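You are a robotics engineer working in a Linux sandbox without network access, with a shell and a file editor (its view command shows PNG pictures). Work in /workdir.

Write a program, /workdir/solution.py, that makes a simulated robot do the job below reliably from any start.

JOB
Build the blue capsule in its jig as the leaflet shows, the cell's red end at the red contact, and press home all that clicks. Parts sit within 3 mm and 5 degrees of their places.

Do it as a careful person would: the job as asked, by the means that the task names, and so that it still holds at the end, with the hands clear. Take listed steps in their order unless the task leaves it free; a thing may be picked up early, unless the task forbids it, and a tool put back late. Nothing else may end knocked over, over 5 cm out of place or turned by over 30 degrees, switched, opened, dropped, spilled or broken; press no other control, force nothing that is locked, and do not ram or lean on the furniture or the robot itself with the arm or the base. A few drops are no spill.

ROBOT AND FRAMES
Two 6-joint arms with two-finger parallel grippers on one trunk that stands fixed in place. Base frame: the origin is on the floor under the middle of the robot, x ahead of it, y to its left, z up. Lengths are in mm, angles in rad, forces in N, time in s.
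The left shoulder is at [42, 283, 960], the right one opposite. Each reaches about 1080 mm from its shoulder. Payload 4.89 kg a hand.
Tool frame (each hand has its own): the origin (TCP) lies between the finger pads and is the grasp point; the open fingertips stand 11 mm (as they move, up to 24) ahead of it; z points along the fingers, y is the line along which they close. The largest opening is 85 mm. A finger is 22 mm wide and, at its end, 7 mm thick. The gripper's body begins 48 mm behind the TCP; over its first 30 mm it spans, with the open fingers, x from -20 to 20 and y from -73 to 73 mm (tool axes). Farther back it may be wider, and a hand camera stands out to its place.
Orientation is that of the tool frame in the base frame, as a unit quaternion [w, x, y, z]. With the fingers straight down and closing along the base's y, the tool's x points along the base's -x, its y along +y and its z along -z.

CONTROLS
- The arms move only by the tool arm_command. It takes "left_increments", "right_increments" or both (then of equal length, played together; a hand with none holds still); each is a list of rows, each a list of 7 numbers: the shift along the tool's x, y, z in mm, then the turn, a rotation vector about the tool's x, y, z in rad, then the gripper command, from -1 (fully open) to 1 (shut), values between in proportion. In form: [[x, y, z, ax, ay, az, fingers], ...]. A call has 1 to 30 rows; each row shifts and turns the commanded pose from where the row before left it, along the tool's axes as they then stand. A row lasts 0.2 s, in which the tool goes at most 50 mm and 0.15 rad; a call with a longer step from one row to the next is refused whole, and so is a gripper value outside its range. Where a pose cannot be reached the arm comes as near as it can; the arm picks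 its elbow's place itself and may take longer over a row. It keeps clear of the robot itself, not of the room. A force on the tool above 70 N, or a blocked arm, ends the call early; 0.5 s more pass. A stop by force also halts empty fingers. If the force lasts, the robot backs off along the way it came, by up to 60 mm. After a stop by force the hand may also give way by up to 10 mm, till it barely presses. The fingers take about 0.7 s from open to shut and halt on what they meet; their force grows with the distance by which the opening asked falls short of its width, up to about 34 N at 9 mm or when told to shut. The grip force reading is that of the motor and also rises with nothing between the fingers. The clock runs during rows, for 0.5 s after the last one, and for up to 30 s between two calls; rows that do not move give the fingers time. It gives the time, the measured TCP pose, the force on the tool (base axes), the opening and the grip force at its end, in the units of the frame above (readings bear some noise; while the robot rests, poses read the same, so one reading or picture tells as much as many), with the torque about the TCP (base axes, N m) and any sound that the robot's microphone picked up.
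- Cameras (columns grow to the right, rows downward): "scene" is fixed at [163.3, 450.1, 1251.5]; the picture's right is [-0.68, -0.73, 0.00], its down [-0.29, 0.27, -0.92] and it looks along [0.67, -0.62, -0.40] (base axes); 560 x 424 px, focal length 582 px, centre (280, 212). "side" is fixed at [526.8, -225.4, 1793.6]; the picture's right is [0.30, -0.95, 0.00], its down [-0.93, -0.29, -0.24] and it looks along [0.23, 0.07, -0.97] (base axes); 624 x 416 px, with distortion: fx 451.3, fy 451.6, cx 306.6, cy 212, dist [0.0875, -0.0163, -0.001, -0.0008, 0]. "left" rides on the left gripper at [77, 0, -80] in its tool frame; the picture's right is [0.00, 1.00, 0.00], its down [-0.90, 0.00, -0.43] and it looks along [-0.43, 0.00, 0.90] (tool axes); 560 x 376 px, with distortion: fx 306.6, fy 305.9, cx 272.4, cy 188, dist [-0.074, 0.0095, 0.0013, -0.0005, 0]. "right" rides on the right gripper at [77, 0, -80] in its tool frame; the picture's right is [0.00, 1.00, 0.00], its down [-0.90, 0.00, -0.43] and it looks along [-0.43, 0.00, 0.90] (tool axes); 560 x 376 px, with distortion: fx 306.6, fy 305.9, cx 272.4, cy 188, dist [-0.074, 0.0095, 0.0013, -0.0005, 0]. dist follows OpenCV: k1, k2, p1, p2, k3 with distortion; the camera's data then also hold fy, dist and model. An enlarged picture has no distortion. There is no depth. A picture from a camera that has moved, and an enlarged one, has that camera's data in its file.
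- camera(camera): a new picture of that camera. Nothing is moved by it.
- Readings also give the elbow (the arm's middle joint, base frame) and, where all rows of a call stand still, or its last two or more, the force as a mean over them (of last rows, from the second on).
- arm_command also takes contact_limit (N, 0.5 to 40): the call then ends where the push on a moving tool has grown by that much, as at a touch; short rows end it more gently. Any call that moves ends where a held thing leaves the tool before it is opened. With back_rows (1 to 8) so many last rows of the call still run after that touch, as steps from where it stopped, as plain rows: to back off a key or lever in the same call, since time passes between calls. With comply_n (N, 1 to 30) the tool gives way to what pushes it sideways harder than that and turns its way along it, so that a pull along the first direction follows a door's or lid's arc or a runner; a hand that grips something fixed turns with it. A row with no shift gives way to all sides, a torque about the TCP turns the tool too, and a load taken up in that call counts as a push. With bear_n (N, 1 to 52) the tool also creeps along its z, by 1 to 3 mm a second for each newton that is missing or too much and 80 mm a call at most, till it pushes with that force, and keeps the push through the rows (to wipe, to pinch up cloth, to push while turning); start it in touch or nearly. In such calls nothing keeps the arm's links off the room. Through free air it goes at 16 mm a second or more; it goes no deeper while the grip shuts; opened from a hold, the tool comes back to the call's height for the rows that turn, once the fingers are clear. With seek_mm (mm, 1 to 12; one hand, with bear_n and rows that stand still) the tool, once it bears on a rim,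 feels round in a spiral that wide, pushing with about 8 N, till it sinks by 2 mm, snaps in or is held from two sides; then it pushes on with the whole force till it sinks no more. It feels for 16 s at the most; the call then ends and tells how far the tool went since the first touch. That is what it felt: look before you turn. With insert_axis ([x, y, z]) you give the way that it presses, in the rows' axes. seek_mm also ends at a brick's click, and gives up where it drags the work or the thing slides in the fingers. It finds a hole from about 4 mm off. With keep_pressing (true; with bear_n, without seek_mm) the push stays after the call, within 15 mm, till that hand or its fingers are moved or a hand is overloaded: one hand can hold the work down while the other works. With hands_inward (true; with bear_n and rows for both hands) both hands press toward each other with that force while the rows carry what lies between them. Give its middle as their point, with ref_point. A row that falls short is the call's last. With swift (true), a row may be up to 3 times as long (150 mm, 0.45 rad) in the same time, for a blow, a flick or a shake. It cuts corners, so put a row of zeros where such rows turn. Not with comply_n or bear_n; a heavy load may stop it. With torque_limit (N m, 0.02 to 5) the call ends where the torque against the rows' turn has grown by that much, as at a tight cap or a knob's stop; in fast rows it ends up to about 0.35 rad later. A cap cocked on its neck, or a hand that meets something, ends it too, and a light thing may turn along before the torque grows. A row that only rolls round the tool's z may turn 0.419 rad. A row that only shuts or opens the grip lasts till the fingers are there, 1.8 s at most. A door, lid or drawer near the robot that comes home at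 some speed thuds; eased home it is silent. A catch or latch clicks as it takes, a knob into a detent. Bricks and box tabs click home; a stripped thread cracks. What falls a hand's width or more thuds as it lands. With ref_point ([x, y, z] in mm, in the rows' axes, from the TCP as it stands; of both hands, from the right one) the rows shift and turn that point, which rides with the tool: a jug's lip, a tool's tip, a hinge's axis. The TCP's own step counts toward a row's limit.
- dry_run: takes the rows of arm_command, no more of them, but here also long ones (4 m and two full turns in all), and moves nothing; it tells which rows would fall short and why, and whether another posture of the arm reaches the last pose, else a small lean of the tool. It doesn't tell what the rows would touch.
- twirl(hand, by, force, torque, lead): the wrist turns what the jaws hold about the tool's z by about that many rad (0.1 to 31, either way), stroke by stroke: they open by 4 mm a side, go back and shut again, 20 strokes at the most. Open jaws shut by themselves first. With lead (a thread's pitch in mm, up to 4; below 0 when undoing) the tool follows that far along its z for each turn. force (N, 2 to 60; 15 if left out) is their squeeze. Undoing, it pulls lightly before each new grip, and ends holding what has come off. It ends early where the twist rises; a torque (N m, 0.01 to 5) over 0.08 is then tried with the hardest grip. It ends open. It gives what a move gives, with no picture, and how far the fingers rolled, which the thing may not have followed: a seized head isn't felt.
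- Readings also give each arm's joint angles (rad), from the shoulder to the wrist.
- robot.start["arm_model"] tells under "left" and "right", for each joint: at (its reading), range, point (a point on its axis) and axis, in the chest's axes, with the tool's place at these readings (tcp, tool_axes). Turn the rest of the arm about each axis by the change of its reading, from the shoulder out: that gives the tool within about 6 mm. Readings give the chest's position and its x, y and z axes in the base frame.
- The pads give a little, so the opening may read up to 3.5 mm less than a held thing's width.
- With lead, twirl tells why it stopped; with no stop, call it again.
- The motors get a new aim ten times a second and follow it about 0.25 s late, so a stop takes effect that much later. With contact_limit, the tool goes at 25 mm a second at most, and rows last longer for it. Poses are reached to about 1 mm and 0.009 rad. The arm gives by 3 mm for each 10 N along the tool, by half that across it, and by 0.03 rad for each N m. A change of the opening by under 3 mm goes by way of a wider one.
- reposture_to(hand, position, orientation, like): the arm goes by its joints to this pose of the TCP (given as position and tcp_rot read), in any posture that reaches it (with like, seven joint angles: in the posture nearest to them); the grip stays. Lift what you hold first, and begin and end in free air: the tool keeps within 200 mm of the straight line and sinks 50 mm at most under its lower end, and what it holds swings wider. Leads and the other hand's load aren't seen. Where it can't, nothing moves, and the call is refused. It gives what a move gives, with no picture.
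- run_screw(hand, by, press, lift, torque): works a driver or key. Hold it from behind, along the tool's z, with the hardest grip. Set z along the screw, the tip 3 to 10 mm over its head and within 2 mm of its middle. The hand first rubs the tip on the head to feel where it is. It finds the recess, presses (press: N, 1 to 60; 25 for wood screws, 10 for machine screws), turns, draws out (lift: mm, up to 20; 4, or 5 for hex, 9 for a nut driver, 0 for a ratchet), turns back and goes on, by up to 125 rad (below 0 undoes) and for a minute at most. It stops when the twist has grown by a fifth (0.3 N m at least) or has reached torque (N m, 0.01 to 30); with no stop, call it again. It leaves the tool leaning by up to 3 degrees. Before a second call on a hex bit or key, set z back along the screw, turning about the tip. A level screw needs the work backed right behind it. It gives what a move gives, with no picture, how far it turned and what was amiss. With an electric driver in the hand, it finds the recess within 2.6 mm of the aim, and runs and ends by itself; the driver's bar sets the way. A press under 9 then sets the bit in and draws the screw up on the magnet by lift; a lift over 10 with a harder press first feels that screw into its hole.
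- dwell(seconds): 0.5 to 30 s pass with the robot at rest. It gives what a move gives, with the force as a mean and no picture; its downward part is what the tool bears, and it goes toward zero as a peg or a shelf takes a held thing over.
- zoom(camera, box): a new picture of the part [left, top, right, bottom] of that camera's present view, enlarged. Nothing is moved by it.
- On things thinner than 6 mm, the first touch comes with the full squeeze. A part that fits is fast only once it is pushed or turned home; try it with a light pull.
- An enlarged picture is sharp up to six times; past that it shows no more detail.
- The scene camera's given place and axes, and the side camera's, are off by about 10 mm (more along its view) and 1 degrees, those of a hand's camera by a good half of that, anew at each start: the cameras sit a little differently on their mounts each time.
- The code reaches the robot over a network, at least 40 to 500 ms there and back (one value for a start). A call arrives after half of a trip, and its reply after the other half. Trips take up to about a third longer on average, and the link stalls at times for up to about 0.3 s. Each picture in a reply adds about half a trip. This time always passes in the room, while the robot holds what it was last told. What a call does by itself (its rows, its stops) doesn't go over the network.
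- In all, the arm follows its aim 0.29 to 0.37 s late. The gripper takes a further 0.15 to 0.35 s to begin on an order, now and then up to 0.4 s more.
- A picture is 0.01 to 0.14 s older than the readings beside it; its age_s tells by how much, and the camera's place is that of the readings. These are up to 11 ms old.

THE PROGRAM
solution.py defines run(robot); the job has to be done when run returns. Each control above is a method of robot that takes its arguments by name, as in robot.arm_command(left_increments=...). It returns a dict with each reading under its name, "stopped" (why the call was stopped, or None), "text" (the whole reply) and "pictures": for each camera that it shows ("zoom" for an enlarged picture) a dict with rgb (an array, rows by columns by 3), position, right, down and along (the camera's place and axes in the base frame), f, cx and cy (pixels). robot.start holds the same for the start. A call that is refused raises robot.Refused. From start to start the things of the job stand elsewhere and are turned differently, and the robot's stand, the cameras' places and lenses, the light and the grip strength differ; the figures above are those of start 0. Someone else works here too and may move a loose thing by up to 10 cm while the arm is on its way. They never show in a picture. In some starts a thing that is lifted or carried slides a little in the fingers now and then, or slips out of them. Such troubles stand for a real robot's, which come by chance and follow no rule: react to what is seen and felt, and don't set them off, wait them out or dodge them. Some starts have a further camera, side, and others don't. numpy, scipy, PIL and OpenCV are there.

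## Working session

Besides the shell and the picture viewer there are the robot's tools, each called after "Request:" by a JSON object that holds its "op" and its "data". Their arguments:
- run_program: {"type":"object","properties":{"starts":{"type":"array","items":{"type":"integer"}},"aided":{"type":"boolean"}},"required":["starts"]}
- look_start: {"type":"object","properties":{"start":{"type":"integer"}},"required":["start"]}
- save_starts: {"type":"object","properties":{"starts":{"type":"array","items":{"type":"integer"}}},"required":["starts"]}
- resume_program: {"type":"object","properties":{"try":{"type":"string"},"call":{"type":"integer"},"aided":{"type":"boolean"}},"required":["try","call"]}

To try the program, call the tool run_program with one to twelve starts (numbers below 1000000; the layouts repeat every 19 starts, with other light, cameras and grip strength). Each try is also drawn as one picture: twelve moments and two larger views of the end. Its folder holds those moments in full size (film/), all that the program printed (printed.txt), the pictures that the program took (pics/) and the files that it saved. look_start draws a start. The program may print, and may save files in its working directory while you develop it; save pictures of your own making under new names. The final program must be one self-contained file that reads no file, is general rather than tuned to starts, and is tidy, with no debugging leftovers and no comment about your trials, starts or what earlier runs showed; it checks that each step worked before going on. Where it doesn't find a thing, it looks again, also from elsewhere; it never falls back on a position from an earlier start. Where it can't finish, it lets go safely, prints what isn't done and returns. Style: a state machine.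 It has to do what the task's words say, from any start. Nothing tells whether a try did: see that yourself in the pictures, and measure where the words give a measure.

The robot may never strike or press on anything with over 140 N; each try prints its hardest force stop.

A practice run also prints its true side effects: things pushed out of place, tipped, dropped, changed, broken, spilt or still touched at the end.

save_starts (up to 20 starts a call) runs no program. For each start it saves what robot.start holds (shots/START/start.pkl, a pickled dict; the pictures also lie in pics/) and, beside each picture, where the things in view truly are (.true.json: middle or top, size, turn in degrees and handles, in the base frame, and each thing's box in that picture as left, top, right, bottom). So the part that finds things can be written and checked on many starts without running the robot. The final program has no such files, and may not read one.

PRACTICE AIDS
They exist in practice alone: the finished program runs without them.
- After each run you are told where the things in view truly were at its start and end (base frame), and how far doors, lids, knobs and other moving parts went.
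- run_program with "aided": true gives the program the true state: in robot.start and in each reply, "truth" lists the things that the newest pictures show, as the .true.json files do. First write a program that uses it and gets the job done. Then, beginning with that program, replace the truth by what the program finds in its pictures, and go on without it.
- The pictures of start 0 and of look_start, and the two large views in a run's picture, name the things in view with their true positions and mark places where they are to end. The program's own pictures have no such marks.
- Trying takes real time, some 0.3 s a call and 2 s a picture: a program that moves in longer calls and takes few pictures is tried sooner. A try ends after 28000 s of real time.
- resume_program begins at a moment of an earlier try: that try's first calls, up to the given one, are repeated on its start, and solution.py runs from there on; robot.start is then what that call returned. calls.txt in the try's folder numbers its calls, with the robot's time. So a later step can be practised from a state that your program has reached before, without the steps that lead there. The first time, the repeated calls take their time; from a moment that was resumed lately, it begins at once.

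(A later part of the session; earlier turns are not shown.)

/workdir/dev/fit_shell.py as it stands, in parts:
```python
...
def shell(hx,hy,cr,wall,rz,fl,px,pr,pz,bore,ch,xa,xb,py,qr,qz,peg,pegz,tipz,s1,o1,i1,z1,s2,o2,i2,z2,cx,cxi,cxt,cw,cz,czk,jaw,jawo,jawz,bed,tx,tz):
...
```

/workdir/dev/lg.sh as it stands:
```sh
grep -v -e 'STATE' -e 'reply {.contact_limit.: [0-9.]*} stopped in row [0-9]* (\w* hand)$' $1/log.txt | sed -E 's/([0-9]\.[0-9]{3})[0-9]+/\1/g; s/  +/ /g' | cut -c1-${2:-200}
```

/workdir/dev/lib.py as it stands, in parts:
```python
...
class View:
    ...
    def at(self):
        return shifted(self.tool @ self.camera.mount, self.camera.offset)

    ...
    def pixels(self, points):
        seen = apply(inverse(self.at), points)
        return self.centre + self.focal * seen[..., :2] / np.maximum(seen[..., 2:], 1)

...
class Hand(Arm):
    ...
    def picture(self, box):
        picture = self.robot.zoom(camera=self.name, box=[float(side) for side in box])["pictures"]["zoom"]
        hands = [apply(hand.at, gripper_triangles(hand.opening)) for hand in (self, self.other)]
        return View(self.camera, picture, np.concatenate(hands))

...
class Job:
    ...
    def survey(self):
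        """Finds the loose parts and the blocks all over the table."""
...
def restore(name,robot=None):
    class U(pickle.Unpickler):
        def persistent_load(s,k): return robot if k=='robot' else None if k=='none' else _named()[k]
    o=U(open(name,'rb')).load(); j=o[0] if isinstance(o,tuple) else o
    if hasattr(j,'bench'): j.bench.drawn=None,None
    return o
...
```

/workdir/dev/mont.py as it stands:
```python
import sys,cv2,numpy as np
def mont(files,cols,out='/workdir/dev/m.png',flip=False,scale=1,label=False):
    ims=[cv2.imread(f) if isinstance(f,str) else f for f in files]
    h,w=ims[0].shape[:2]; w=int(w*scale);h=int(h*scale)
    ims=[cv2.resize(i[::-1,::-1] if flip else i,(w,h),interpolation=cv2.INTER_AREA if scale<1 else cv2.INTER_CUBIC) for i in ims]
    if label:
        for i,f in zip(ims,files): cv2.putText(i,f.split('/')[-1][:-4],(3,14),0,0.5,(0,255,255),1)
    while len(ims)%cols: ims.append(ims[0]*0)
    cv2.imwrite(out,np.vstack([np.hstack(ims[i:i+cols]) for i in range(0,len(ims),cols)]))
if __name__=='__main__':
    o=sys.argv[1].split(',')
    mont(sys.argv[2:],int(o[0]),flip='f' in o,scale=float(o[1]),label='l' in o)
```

```bash
cd /workdir && for s in 13 16 0 8; do echo == $s; bash dev/lg.sh runs/019_start$s 150 | grep -v -e anchor -e hover -e stock | head -$([ $s = 0 -o $s = 8 ] && echo 22 || echo 9); done; grep -h plan runs/019_start{2,5,11,15}/log.txt | cut -c1-150
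```

```text
== 13
[97] located cell [907.7 -77.3 757.6] yaw -126.8 tilt 97.8 0.78 moved [-0.12 -0.42 -0.12]
[97] plan 5.01 right tilt 18.84 tip [ 3.63 3.63 36.48] FERRY [600.1 -12.4 748.9] yaw 22.5 tilt 90.0
[102] took 17.70 17.90
[104] lower 3 [ 0.5 -0.68 3.88] F [-0.5 -0.4 1.3]
[105] reply {} heard: thud
[112] located cell [636.1 -17.7 743.1] yaw 0.0 tilt 29.2 0.13 moved [-7.05 -7.42 18.77]
[276] END 0 321804
== 16
[95] located cell [ 813.9 -168. 748.2] yaw 37.5 tilt 90.0 0.82 moved [ 0.2 0.12 -0.16]
[95] plan 4.63 right tilt 6.87 tip [-3.46 2. 32.4 ] FERRY [630.1 -12.4 748.4] yaw 22.5 tilt 90.0
[101] took 17.80 17.90
[101] TROUBLE the right arm finds no clear way
[105] lower 3 [ 0.15 -0.42 -1.03] F [0.3 0.3 0.6]
[106] reply {} heard: thud
[107] reply {} heard: thud
[113] located cell [684.2 -0.9 744. ] yaw 6.3 tilt 24.3 0.11 moved [ 16.27 -11.37 26.2 ]
[267] END 0 305452
== 0
[102] located cell [831.9 20.8 748.5] yaw 97.2 tilt 90.1 0.83 moved [-0.15 -0.11 -0.58]
[102] plan 4.54 left tilt 5.49 tip [-5.63 1.51 32.4 ] FERRY [ 607.1 -117.1 748.4] yaw -45.0 tilt 90.0
[108] took 17.40 17.90
[108] TROUBLE the left arm finds no clear way
[113] lower 3 [-0.74 -0.48 0.05] F [-0.5 0.3 0.5]
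[122] located cell [ 661. -132.8 748.8] yaw -82.8 tilt 90.0 0.85 moved [-0.45 3.63 0.31]
[122] plan 5.87 left tilt 11.73 tip [-3.63 -3.63 36.48] 
[128] took 0.10 17.90
[129] reply {} stopped in row 1 (left hand): the held thing left the tool; the commanded pose is now the measured one
[129] TROUBLE the left arm was stopped: stopped in row 1 (left hand): the held thing left the tool; the commanded pose is now the measured one
[139] located cell [ 661.5 -137. 748.4] yaw -81.4 tilt 89.9 0.84 moved [-0.57 -3.15 1.06]
[139] plan 6.05 left tilt 11.98 tip [-4.51 -0. 30.24] 
[139] TROUBLE the right arm finds no clear way
[147] located cell [ 661.5 -136.8 748.6] yaw 96.3 tilt 89.9 0.86 moved [-0.01 0.2 0.22]
[147] plan 6.02 right tilt 7.37 tip [-5.83 0. 32.4 ] 
[153] took 18.10 17.90
[158] in hand 0.71 0.71 (([-0.12, -0.04, -0.1 ]), (0.001))
[161] lower 5 [-0.45 -0.34 5.79] F [ 0.5 -0.5 -1. ]
[162] reply {'contact_limit': 14.399} heard: snap
[162] lower 14.40 [-0.35 -0.64 0.29] F [-2.5 -1.6 10.1]
[164] TROUBLE the right arm finds no clear way
[167] TROUBLE the right arm finds no clear way
== 8
[100] located cell [682.7 43.7 748.7] yaw 29.7 tilt 90.0 0.84 moved [ 0.21 -0.17 0.32]
[100] plan 4.18 left tilt 6.09 tip [ 1.51 -5.63 32.4 ] FERRY [610.1 12.4 748.6] yaw -22.5 tilt 90.0
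[105] took 17.60 17.90
[105] TROUBLE the left arm finds no clear way
[110] lower 3 [-0.79 0.08 -0.07] F [ 0.3 0. -0.2]
[119] located cell [624.5 28.8 748.4] yaw 29.5 tilt 89.7 0.77 moved [1.38 0.62 0.03]
[119] plan 5.13 right tilt 0.30 tip [ 5.42 -5.42 32.4 ] 
[124] took 17.60 17.90
[128] in hand 0.70 0.70 (([-0.2 , 0.06, -0.11]), (0.009))
[131] lower 5 [0.94 0.19 5.87] F [-0.2 -0.9 -0.6]
[132] reply {'contact_limit': 14.399} heard: snap
[132] lower 14.40 [0.76 0.16 0.11] F [-1.9 0.7 10.6]
[141] located sensor [754.5 -57.4 739.8] yaw 26.3 tilt 0.3 0.81 moved [-0.3 -0.1 -0.35]
[141] plan 2.13 right tilt 0.32 tip [ 0. -0. 21.] 
[146] took 21.40 21.90
[150] searched 0.59 (([-0.41, -0.54, -0.14]), (0.009))
[150] in hand 0.57 0.57 (([-0.4 , -0.44, -0.14]), (0.008))
[153] lower 5 [-0.35 -1.02 0.44] F [ 0.6 -0.2 1.3]
[154] lower 25 [ 0.42 -0.69 0.14] F [-3.2 -1.5 21.7]
[158] seated? 0.42 (([-0.08, -0.18, 0.65]), (0.006)) True
[158] TROUBLE the right arm finds no clear way
[161] TROUBLE the right arm finds no clear way
[100]   plan 4.58 left tilt 0.95 tip [-1.51 -5.63 32.4 ] FERRY [ 607.1 -177.1  748.6] yaw -45.0 tilt 90.0
[119]   plan 4.99 right tilt 1.62 tip [-4.12 -4.12 32.4 ] 
[141]   plan 2.13 right tilt 0.16 tip [ 0. -0. 21.] 
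[166]   plan 8.44 right tilt 0.19 tip [ 3.46  2.   18.  ] FERRY [ 636.6 -103.1  746.7] yaw 70.3 tilt 90.0
[183]   plan 11.05 left tilt 4.83 tip [ 3.86 -1.04 18.  ] FERRY [ 636.6 -116.9  746.7] yaw 25.3 tilt 90.0
[203]   plan 15.48 left tilt 13.40 tip [ 1.5  -0.86 20.71] FERRY [ 636.6 -116.9  746.7] yaw 25.3 tilt 90.0
[223]   plan 16.57 right tilt 56.37 tip [-3.56  0.95  7.32] FERRY [ 620.  -110.   739.7] yaw 22.5 tilt 0.0
[238]   plan 2.62 right tilt 0.03 tip [-0.  0. 22.] 
[262]   plan 3.63 left tilt 22.46 tip [ 3.6   0.96 11.32] 
[306]   plan 3.21 right tilt 0.03 tip [-0.    0.   10.33] 
[331]   plan 3.08 right tilt 0.09 tip [-20.06   0.     8.6 ] 
[356]   plan 3.86 right tilt 0.06 tip [-0.   0.   8.9] 
[383]   plan 2.28 right tilt 0.98 tip [-0.    0.    9.15] 
[406]   plan 1.69 right tilt 0.04 tip [-0.    0.    2.67] 
[428]   plan 4.32 right tilt 0.22 tip [ 0.   0.  16.4] 
[453]   plan 4.75 right tilt 0.25 tip [ 0.  -0.  16.4] 
[475]   plan 4.31 right tilt 0.15 tip [ 0.  -0.   8.4] 
[96]   plan 4.71 right tilt 4.81 tip [-5.83  0.   32.4 ] FERRY [690.1 -42.4 748.6] yaw 22.5 tilt 90.0
[114]   plan 5.40 right tilt 5.98 tip [-4.12  4.12 32.4 ] 
[137]   plan 6.97 left tilt 45.11 tip [ 0.24  0.91 16.06] FERRY [710.    0.  739.6] yaw -22.5 tilt 0.0
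[153]   plan 2.33 right tilt 0.13 tip [ 0. -0. 21.] 
[177]   plan 3.58 right tilt 11.18 tip [ 1.46  1.46 13.  ] 
[202]   plan 3.99 right tilt 11.19 tip [ 1.02  1.02 26.1 ] 
[233]   plan 3.29 right tilt 0.09 tip [ 0.    0.   25.67] 
[258]   plan 2.93 right tilt 11.31 tip [-23.08  -0.     7.5 ] 
[282]   plan 4.51 right tilt 5.29 tip [-0.  -0.   8.9] 
[353]   plan 3.45 right tilt 10.96 tip [-2.91 -0.   11.93] 
[101]   plan 2.70 right tilt 0.48 tip [-0.    7.67 32.4 ] 
[126]   plan 2.55 left tilt 11.17 tip [-0.75  0.2  20.92] 
[178]   plan 8.04 left tilt 4.10 tip [-3.86  1.04 18.  ] FERRY [636.6  73.1 747.1] yaw 25.3 tilt 90.0
[196]   plan 11.03 left tilt 3.29 tip [ 3.86  1.04 18.  ] FERRY [636.6  73.1 747.1] yaw 25.3 tilt 90.0
[214]   plan 14.08 left tilt 6.91 tip [ 2.83  2.83 18.  ] FERRY [636.6  73.1 747.1] yaw 25.3 tilt 90.0
[232]   plan 16.74 left tilt 56.24 tip [-3.3  -0.89 17.72] FERRY [620.  80. 740.] yaw -22.5 tilt 0.0
[247]   plan 2.62 right tilt 0.02 tip [ 0.  0. 22.] 
[272]   plan 3.20 left tilt 0.04 tip [-0.   -0.   10.33] 
[301]   plan 4.03 left tilt 11.25 tip [ 1.4   0.37 26.1 ] 
[334]   plan 2.63 right tilt 4.77 tip [-23.08   0.     7.5 ] 
[358]   plan 3.84 right tilt 0.11 tip [-0.   0.   8.9] 
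[511]   plan 3.83 right tilt 0.22 tip [0.  0.  8.9] 
[97]   plan 3.39 right tilt 3.05 tip [-2.92  5.05 32.4 ] 
[121]   plan 2.13 right tilt 0.39 tip [ 0.  0. 21.] 
[145]   plan 2.75 right tilt 0.19 tip [ 3.    0.   10.67] 
[169]   plan 3.81 right tilt 22.58 tip [-0.83 -0.48 12.46] 
[194]   plan 3.21 right tilt 0.09 tip [-0.    0.   10.33] 
[227]   plan 4.35 right tilt 38.38 tip [-23.08   0.     7.5 ] 
```

```bash
cd /workdir; export OMP_NUM_THREADS=1; for s in 2 5 11; do echo == $s; bash dev/lg.sh runs/019_start$s 130 | sed -n '/located beeper/,/located radio/p' | grep -v -e hover -e stock -e located -e plan -e took | sed 's/ F \[.*//' | awk '/lower/{printf "%s;", substr($0,index($0,"lower")+6); next} {print}' | cut -c1-700; done; grep -h 'located beeper' runs/019_start15/log.txt | head -2;  grep -h 'located radio' runs/019_start11/log.txt | head -2; grep -h stock runs/019_start15/log.txt | head -1; grep -c snap runs/019_start*/log.txt
```

```text
== 2
[365] in hand 0.88 0.88 (([ 0.07, -0.31, -0. ]), (0.020))
[365] legs [-1.61 -1.58 -1.53 -1.49 -1.47 -1.47 -1.47 -1.49 -1.51 -1.55 -1.6 -1.6 -1.49 -1.11 -0.64 -0.51 -0.69 -1.15 -1.53 -1.61]
[370] board 0.85 (([-0.02, -0.24, -0.05]), (0.001))
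[370] anchor 0.90 [-0.01 0.05]
[370] anchor 0.80 [-0.18 -0.17]
[370] in hand 0.85 0.85 (([-0.47, -0.24, 0.16]), (0.005))
5 [-0.33 0.71 5.56];[374] reply {'contact_limit': 10} heard: snap / stopped in row 10 (right hand)
10 [-0.33 0.41 0.26];
== 5
[291] in hand 0.82 0.82 (([ 0.56, -0.9 , -0.72]), (0.039))
[291] legs [-0.27 -0.36 -0.61 -0.95 -1.27 -1.46 -1.5 -1.5 -1.48 -1.43 -1.41 -1.43 -1.46 -1.46 -1.41 -1.27 -0.98 -0.68 -0.45 -0.31]
[296] board 0.75 (([-0.49, 0.21, -0.02]), (0.006))
[296] anchor 0.87 [-0.18 0.04]
[296] anchor 0.85 [ 0.27 -0.55]
[296] in hand 0.88 0.88 (([-0.9 , -0.29, 0.73]), (0.010))
5 [-0.62 0.05 6.52];10 [-0.62 0.45 5.32];5 [-0.32 0.25 5.42];10 [-0.22 0.25 5.22];5 [-0.32 0.85 5.32];10 [-0.32 0.85 5.32];5 [-0.52 0.15 5.02];10 [-0.52 0.25 4.92];5 [-0.42 -0.64 5.32];10 [-0.82 -0.54 5.22];5 [-0.06 0.81 6.02];10 [-0.27 0.81 5.12];5 [-0.62 0.76 5.12];10 [-0.62 0.76 5.02];5 [-0.76 -0.81 5.32];10 [-0.66 -0.5 5.12];5 [-0.01 -0.56 5.92];10 [ 0.19 -0.86 4.12];[332] TROUBLE the beeper module does not enter its guides
[339] board 0.20 (([ 0.2 , -0.03, -0. ]), (0.002))
[339] anchor 0.30 [0. 0.]
[339] anchor 0.15 [0. 0.]
[339] in hand 0.78 0.78 (([0.19, 0.56, 0.03]), (0.057))
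5 [-0.24 -0.26 3.94];[343] reply {'contact_limit': 8.4} heard: snap / stopped in row 9 (right hand)
8.40 [-0.14 -0.06 1.24];14 [-0.24 -0.26 0.74];
== 11
[367] in hand 0.81 0.81 (([-0.27, -0.35, -0.67]), (0.025))
[367] legs [-0.09 -0.16 -0.26 -0.42 -0.71 -0.99 -1.22 -1.38 -1.42 -1.42 -1.39 -1.38 -1.4 -1.44 -1.44 -1.42 -1.3 -0.99 -0.59 -0.21]
[372] board 0.89 (([-0.02, 0.33, -0. ]), (0.000))
[372] anchor 0.81 [0.04 0.06]
[372] anchor 0.98 [ 0.05 -0.03]
[372] in hand 0.88 0.88 (([-0. , 0.51, 0.75]), (0.023))
5 [-0.28 0.17 5.65];10 [-0.33 -0.18 5.45];5 [1.57 0.22 5.55];10 [1.67 0.52 5.45];5 [0.87 0.92 5.65];10 [0.37 1.02 5.55];5 [0.26 0.12 5.65];10 [0.41 0.37 5.55];5 [ 0.27 -0.98 5.45];10 [ 0.37 -0.88 5.45];5 [1.07 1.03 5.56];10 [1.07 1.03 5.46];5 [0.31 0.67 5.65];10 [-0. 0.87 5.74];5 [ 0.31 -0.93 5.65];10 [ 0.15 -1.28 5.34];5 [ 0.47 -1.08 5.15];10 [ 0.87 -0.28 4.85];[408] TROUBLE the beeper module does not enter its guides
[415] board 0.88 (([-0.04, -0.04, -0.05]), (0.005))
[415] anchor 0.81 [-0.17 -0.02]
[415] anchor 0.97 [-0.08 0.11]
[415] in hand 0.86 0.86 (([-0.18, -0.4 , -0.27]), (0.046))
5 [-0.7 -0.07 5.63];10 [-0.2 0.53 5.63];5 [-0.2 -0.47 5.63];10 [-0.2 -0.17 5.33];5 [-0.07 0.67 5.52];10 [0.03 0.77 5.52];5 [-0.58 0.38 5.32];10 [-0.58 0.28 5.22];5 [-0.54 -1.12 5.33];10 [-0.55 -0.82 5.23];5 [-0.07 1.08 5.33];10 [0.03 1.28 5.23];5 [-1.17 1.28 5.23];10 [-1.07 1.08 5.23];5 [-0.95 -1.22 5.33];10 [-1.06 -1.22 5.33];5 [ 0.15 -0.52 5.03];10 [ 0.15 -0.72 5.03];[451] TROUBLE the beeper module does not enter its guides
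[458] board 0.89 (([ 0.46, -0.29, -0.03]), (0.000))
[458] anchor 0.81 [-0.19 -0.03]
[458] anchor 0.96 [-0.01 0.07]
[458] in hand 0.91 0.91 (([0.29, 0.42, 0.63]), (0.062))
[461] board 0.88 (([ 0.03, -0.13, -0.03]), (0.002))
[461] anchor 0.82 [-0.06 -0. ]
[461] anchor 0.95 [0.01 0.04]
[461] in hand 0.86 0.86 (([-0.22, -0.08, -0.91]), (0.001))
5 [ 0.75 -0.41 5.88];10 [0.69 0.23 5.78];5 [ 0.16 -0.22 5.88];10 [ 0.36 -0.02 5.78];5 [0.26 0.58 5.98];10 [0.24 0.78 5.78];5 [ 0.13 -0.13 5.68];10 [ 0.14 -0.13 5.58];5 [ 0.45 -1.71 5.88];10 [ 0.49 -1.37 5.58];5 [0.41 1.43 5.68];10 [0.81 1.33 5.48];5 [0.15 1.49 5.88];10 [0.16 1.58 5.78];5 [-0.04 -1.02 6.08];10 [ 0.06 -1.02 5.98];5 [ 0.81 -1.37 5.78];10 [ 0.91 -1.27 5.68];[497] TROUBLE the beeper module does not enter its guides
3 [ 0.29 0.09 -0.05];[521] in hand 0.71 0.71 (([ 0.53, 0.32, -0.31]), (0.019))
[521] legs [-1.4 -1.37 -1.25 -1.1 -0.92 -0.56 -0.47 -0.93 -1.37 -1.52 -1.55 -1.51 -1.37 -1.02 -0.72 -0.75 -0.87 -1.03 -1.24 -1.37]
[526] board 0.67 (([-0.69, 0.12, 0.01]), (0.007))
[526] anchor 0.78 [-0.08 0.02]
[526] anchor 0.91 [-0.9 -0.43]
[526] in hand 0.88 0.88 (([-0.81, -0.7 , 0.33]), (0.029))
5 [ 0.33 -0.59 4.05];[530] reply {'contact_limit': 10} heard: snap / stopped in row 9 (right hand)
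10 [ 0.93 -0.29 0.55];
[251]   located beeper module [ 669.6 -429.5  752.2] yaw 74.7 tilt 61.1 0.30 moved [ 3.1  -1.97 -3.04]
[366]   located beeper module [ 724.9 -582.6  739.3] yaw 22.2 tilt 0.1 0.90 moved [  0.85   0.7  -26.27]
[539]   located radio module [842.1  94.7 747.5] yaw 144.1 tilt 89.8 0.72 moved [-0.21 -0.6  -0.43]
[547]   located radio module [842.1  94.7 747.6] yaw 144.0 tilt 90.1 0.72 moved [-0.02  0.    0.05]
[91]   stock kitting block [787.  20. 749.] 0.97; kitting block [ 715. -467.  749.] 0.86; upper shell [ 919. -598.  753.] 0.98; logger board [ 788. -552.  755.] 0.67; cell [789. -94. 749.] 0.64; rubber buffer [625. -99. 758.] 0.85; rubber buffer [851. 151. 758.] 0.80; sensor [ 711. -275.  757.] 0.78; drying cartridge [ 599. -180.  758.] 0.68; radio module [651. 100. 748.] 0.55; push pin [ 947. -202.  752.] 0.83; push pin [ 728. -582.  754.] 0.73; rubber bung [ 735. -214.  748.] 0.80; beeper module [ 666. -421.  759.] 0.61
runs/019_start0/log.txt:1
runs/019_start11/log.txt:2
runs/019_start13/log.txt:0
runs/019_start15/log.txt:1
runs/019_start16/log.txt:0
runs/019_start2/log.txt:7
runs/019_start5/log.txt:3
runs/019_start8/log.txt:1
```

```bash
cd /workdir && export OMP_NUM_THREADS=1; cat > dev/t11.py <<'E'
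from dt import *
for s in (0,2,5,8,11,13,15,16):
    f=sorted(glob.glob(f'runs/019_start{s}/s*.pkl'))[3]; j,_=restore(f); print(s,j.shell.at[:2,3].round(),j.bench.table.min(0).round(),j.bench.table.max(0).round())
j,V=restore('runs/012_start16/survey.pkl'); ims=[]
for v in V[1:4]:
    im=v.picture['rgb'][...,::-1].copy()
    for p in v.pixels(v.table): cv2.circle(im,tuple(p.astype(int)),2,(0,0,255),-1)
    ims.append(im)
mont(ims,3,scale=.35)
E
python3 dev/t11.py
```

```text
0 [ 809. -145.] [ 540. -759.] [1158.  447.]
2 [ 808. -146.] [ 540. -759.] [1158.  469.]
5 [ 907. -195.] [ 620. -759.] [1158.  398.]
8 [859. -96.] [ 540. -693.] [1158.  469.]
11 [808. -45.] [ 540. -759.] [1158.  469.]
13 [ 858. -146.] [ 540. -742.] [1158.  465.]
15 [ 807. -245.] [ 540. -759.] [1158.  363.]
16 [ 908. -244.] [ 549. -759.] [1158.  461.]
```

View /workdir/dev/m.png

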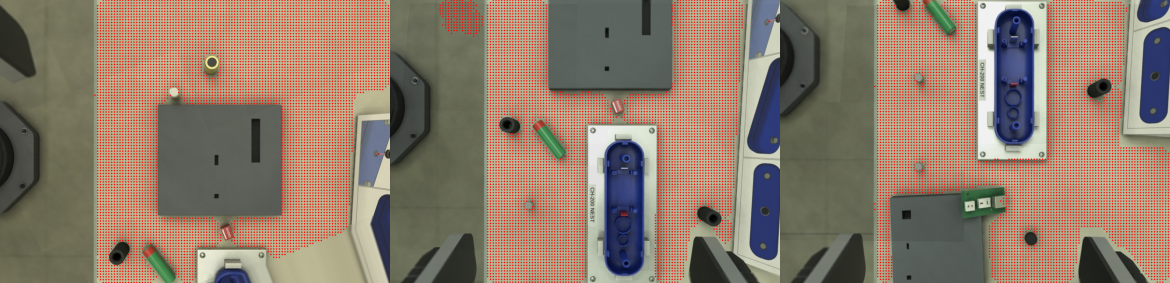

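```bash
cd /workdir && wc -l src/* dev/*.py dev/*.sh && ps aux | grep -v grep | head -30
```

```text
   113 src/10_geometry.py
   164 src/20_shapes.py
   100 src/25_models.py
    64 src/27_gripper.py
   112 src/28_kinds.py
   333 src/30_vision.py
    59 src/35_recognise.py
   161 src/40_arm.py
    68 src/45_bench.py
   116 src/50_hand.py
   194 src/55_scout.py
    97 src/60_grasping.py
   115 src/65_handling.py
    17 src/68_steps.py
   404 src/70_job.py
    44 dev/ba.py
    42 dev/base.py
    19 dev/cal_all.py
    67 dev/collect1.py
    13 dev/collect2.py
     3 dev/collect3.py
    48 dev/dt.py
    49 dev/fit_parts.py
    26 dev/fit_shell.py
     3 dev/full.py
    21 dev/grip_ortho.py
    70 dev/harness.py
  2214 dev/lib.py
    12 dev/mont.py
    19 dev/ortho.py
    23 dev/paints.py
     4 dev/sub.py
    12 dev/t1.py
    20 dev/t10.py
     9 dev/t11.py
     7 dev/t2.py
    12 dev/t3.py
    13 dev/t4.py
    14 dev/t5.py
    19 dev/t6.py
    10 dev/t7.py
     7 dev/t8.py
     9 dev/t9.py
    12 dev/truth.py
     7 dev/x1.py
     5 dev/x2.py
     8 dev/build.sh
     1 dev/lg.sh
     9 dev/res.sh
  4968 total
USER       PID %CPU %MEM    VSZ   RSS TTY      STAT START   TIME COMMAND
root         1  0.3  0.3  65764 13216 ?        S<Ll 15:25   0:43 /process_api --firecracker-init --addr 0.0.0.0:2024 --max-ws-buffer-size 32768 --block-local-connections --log-vsock-port 5002 --control-vsock-port 5001 --listen-vsock-port 2024 --tcp-readiness-only --auth-required
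root         2  0.0  0.0      0     0 ?        S    15:25   0:00 [kthreadd]
root         3  0.0  0.0      0     0 ?        S    15:25   0:00 [pool_workqueue_release]
root         4  0.0  0.0      0     0 ?        I<   15:25   0:00 [kworker/R-rcu_gp]
root         5  0.0  0.0      0     0 ?        I<   15:25   0:00 [kworker/R-sync_wq]
root         6  0.0  0.0      0     0 ?        I<   15:25   0:00 [kworker/R-kvfree_rcu_reclaim]
root         7  0.0  0.0      0     0 ?        I<   15:25   0:00 [kworker/R-slub_flushwq]
root         8  0.0  0.0      0     0 ?        I<   15:25   0:00 [kworker/R-netns]
root        10  0.0  0.0      0     0 ?        I<   15:25   0:00 [kworker/0:0H-kblockd]
root        13  0.0  0.0      0     0 ?        I<   15:25   0:00 [kworker/R-mm_percpu_wq]
root        14  0.0  0.0      0     0 ?        S    15:25   0:00 [ksoftirqd/0]
root        15  0.0  0.0      0     0 ?        I    15:25   0:01 [rcu_preempt]
root        16  0.0  0.0      0     0 ?        S    15:25   0:00 [rcu_exp_par_gp_kthread_worker/0]
root        17  0.0  0.0      0     0 ?        S    15:25   0:00 [rcu_exp_gp_kthread_worker]
root        18  0.0  0.0      0     0 ?        S    15:25   0:00 [migration/0]
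root        19  0.0  0.0      0     0 ?        I<   15:25   0:00 [kworker/R-vmap_drain]
root        20  0.0  0.0      0     0 ?        I<   15:25   0:00 [kworker/R-vmap_drain_helpers]
root        21  0.0  0.0      0     0 ?        S    15:25   0:00 [cpuhp/0]
root        22  0.0  0.0      0     0 ?        S    15:25   0:00 [cpuhp/1]
root        23  0.0  0.0      0     0 ?        S    15:25   0:00 [migration/1]
root        24  0.0  0.0      0     0 ?        S    15:25   0:00 [ksoftirqd/1]
root        26  0.0  0.0      0     0 ?        I<   15:25   0:00 [kworker/1:0H-kblockd]
root        27  0.0  0.0      0     0 ?        S    15:25   0:00 [kdevtmpfs]
root        28  0.0  0.0      0     0 ?        I<   15:25   0:00 [kworker/R-inet_frag_wq]
root        29  0.0  0.0      0     0 ?        I    15:25   0:00 [rcu_tasks_kthread]
root        30  0.0  0.0      0     0 ?        I    15:25   0:00 [rcu_tasks_rude_kthread]
root        31  0.0  0.0      0     0 ?        I<   15:25   0:00 [kworker/R-cgroup_pidlist_destroy]
root        32  0.0  0.0      0     0 ?        S    15:25   0:00 [kauditd]
root        33  0.0  0.0      0     0 ?        S<   15:25   0:00 [pr/ttyS0]
```

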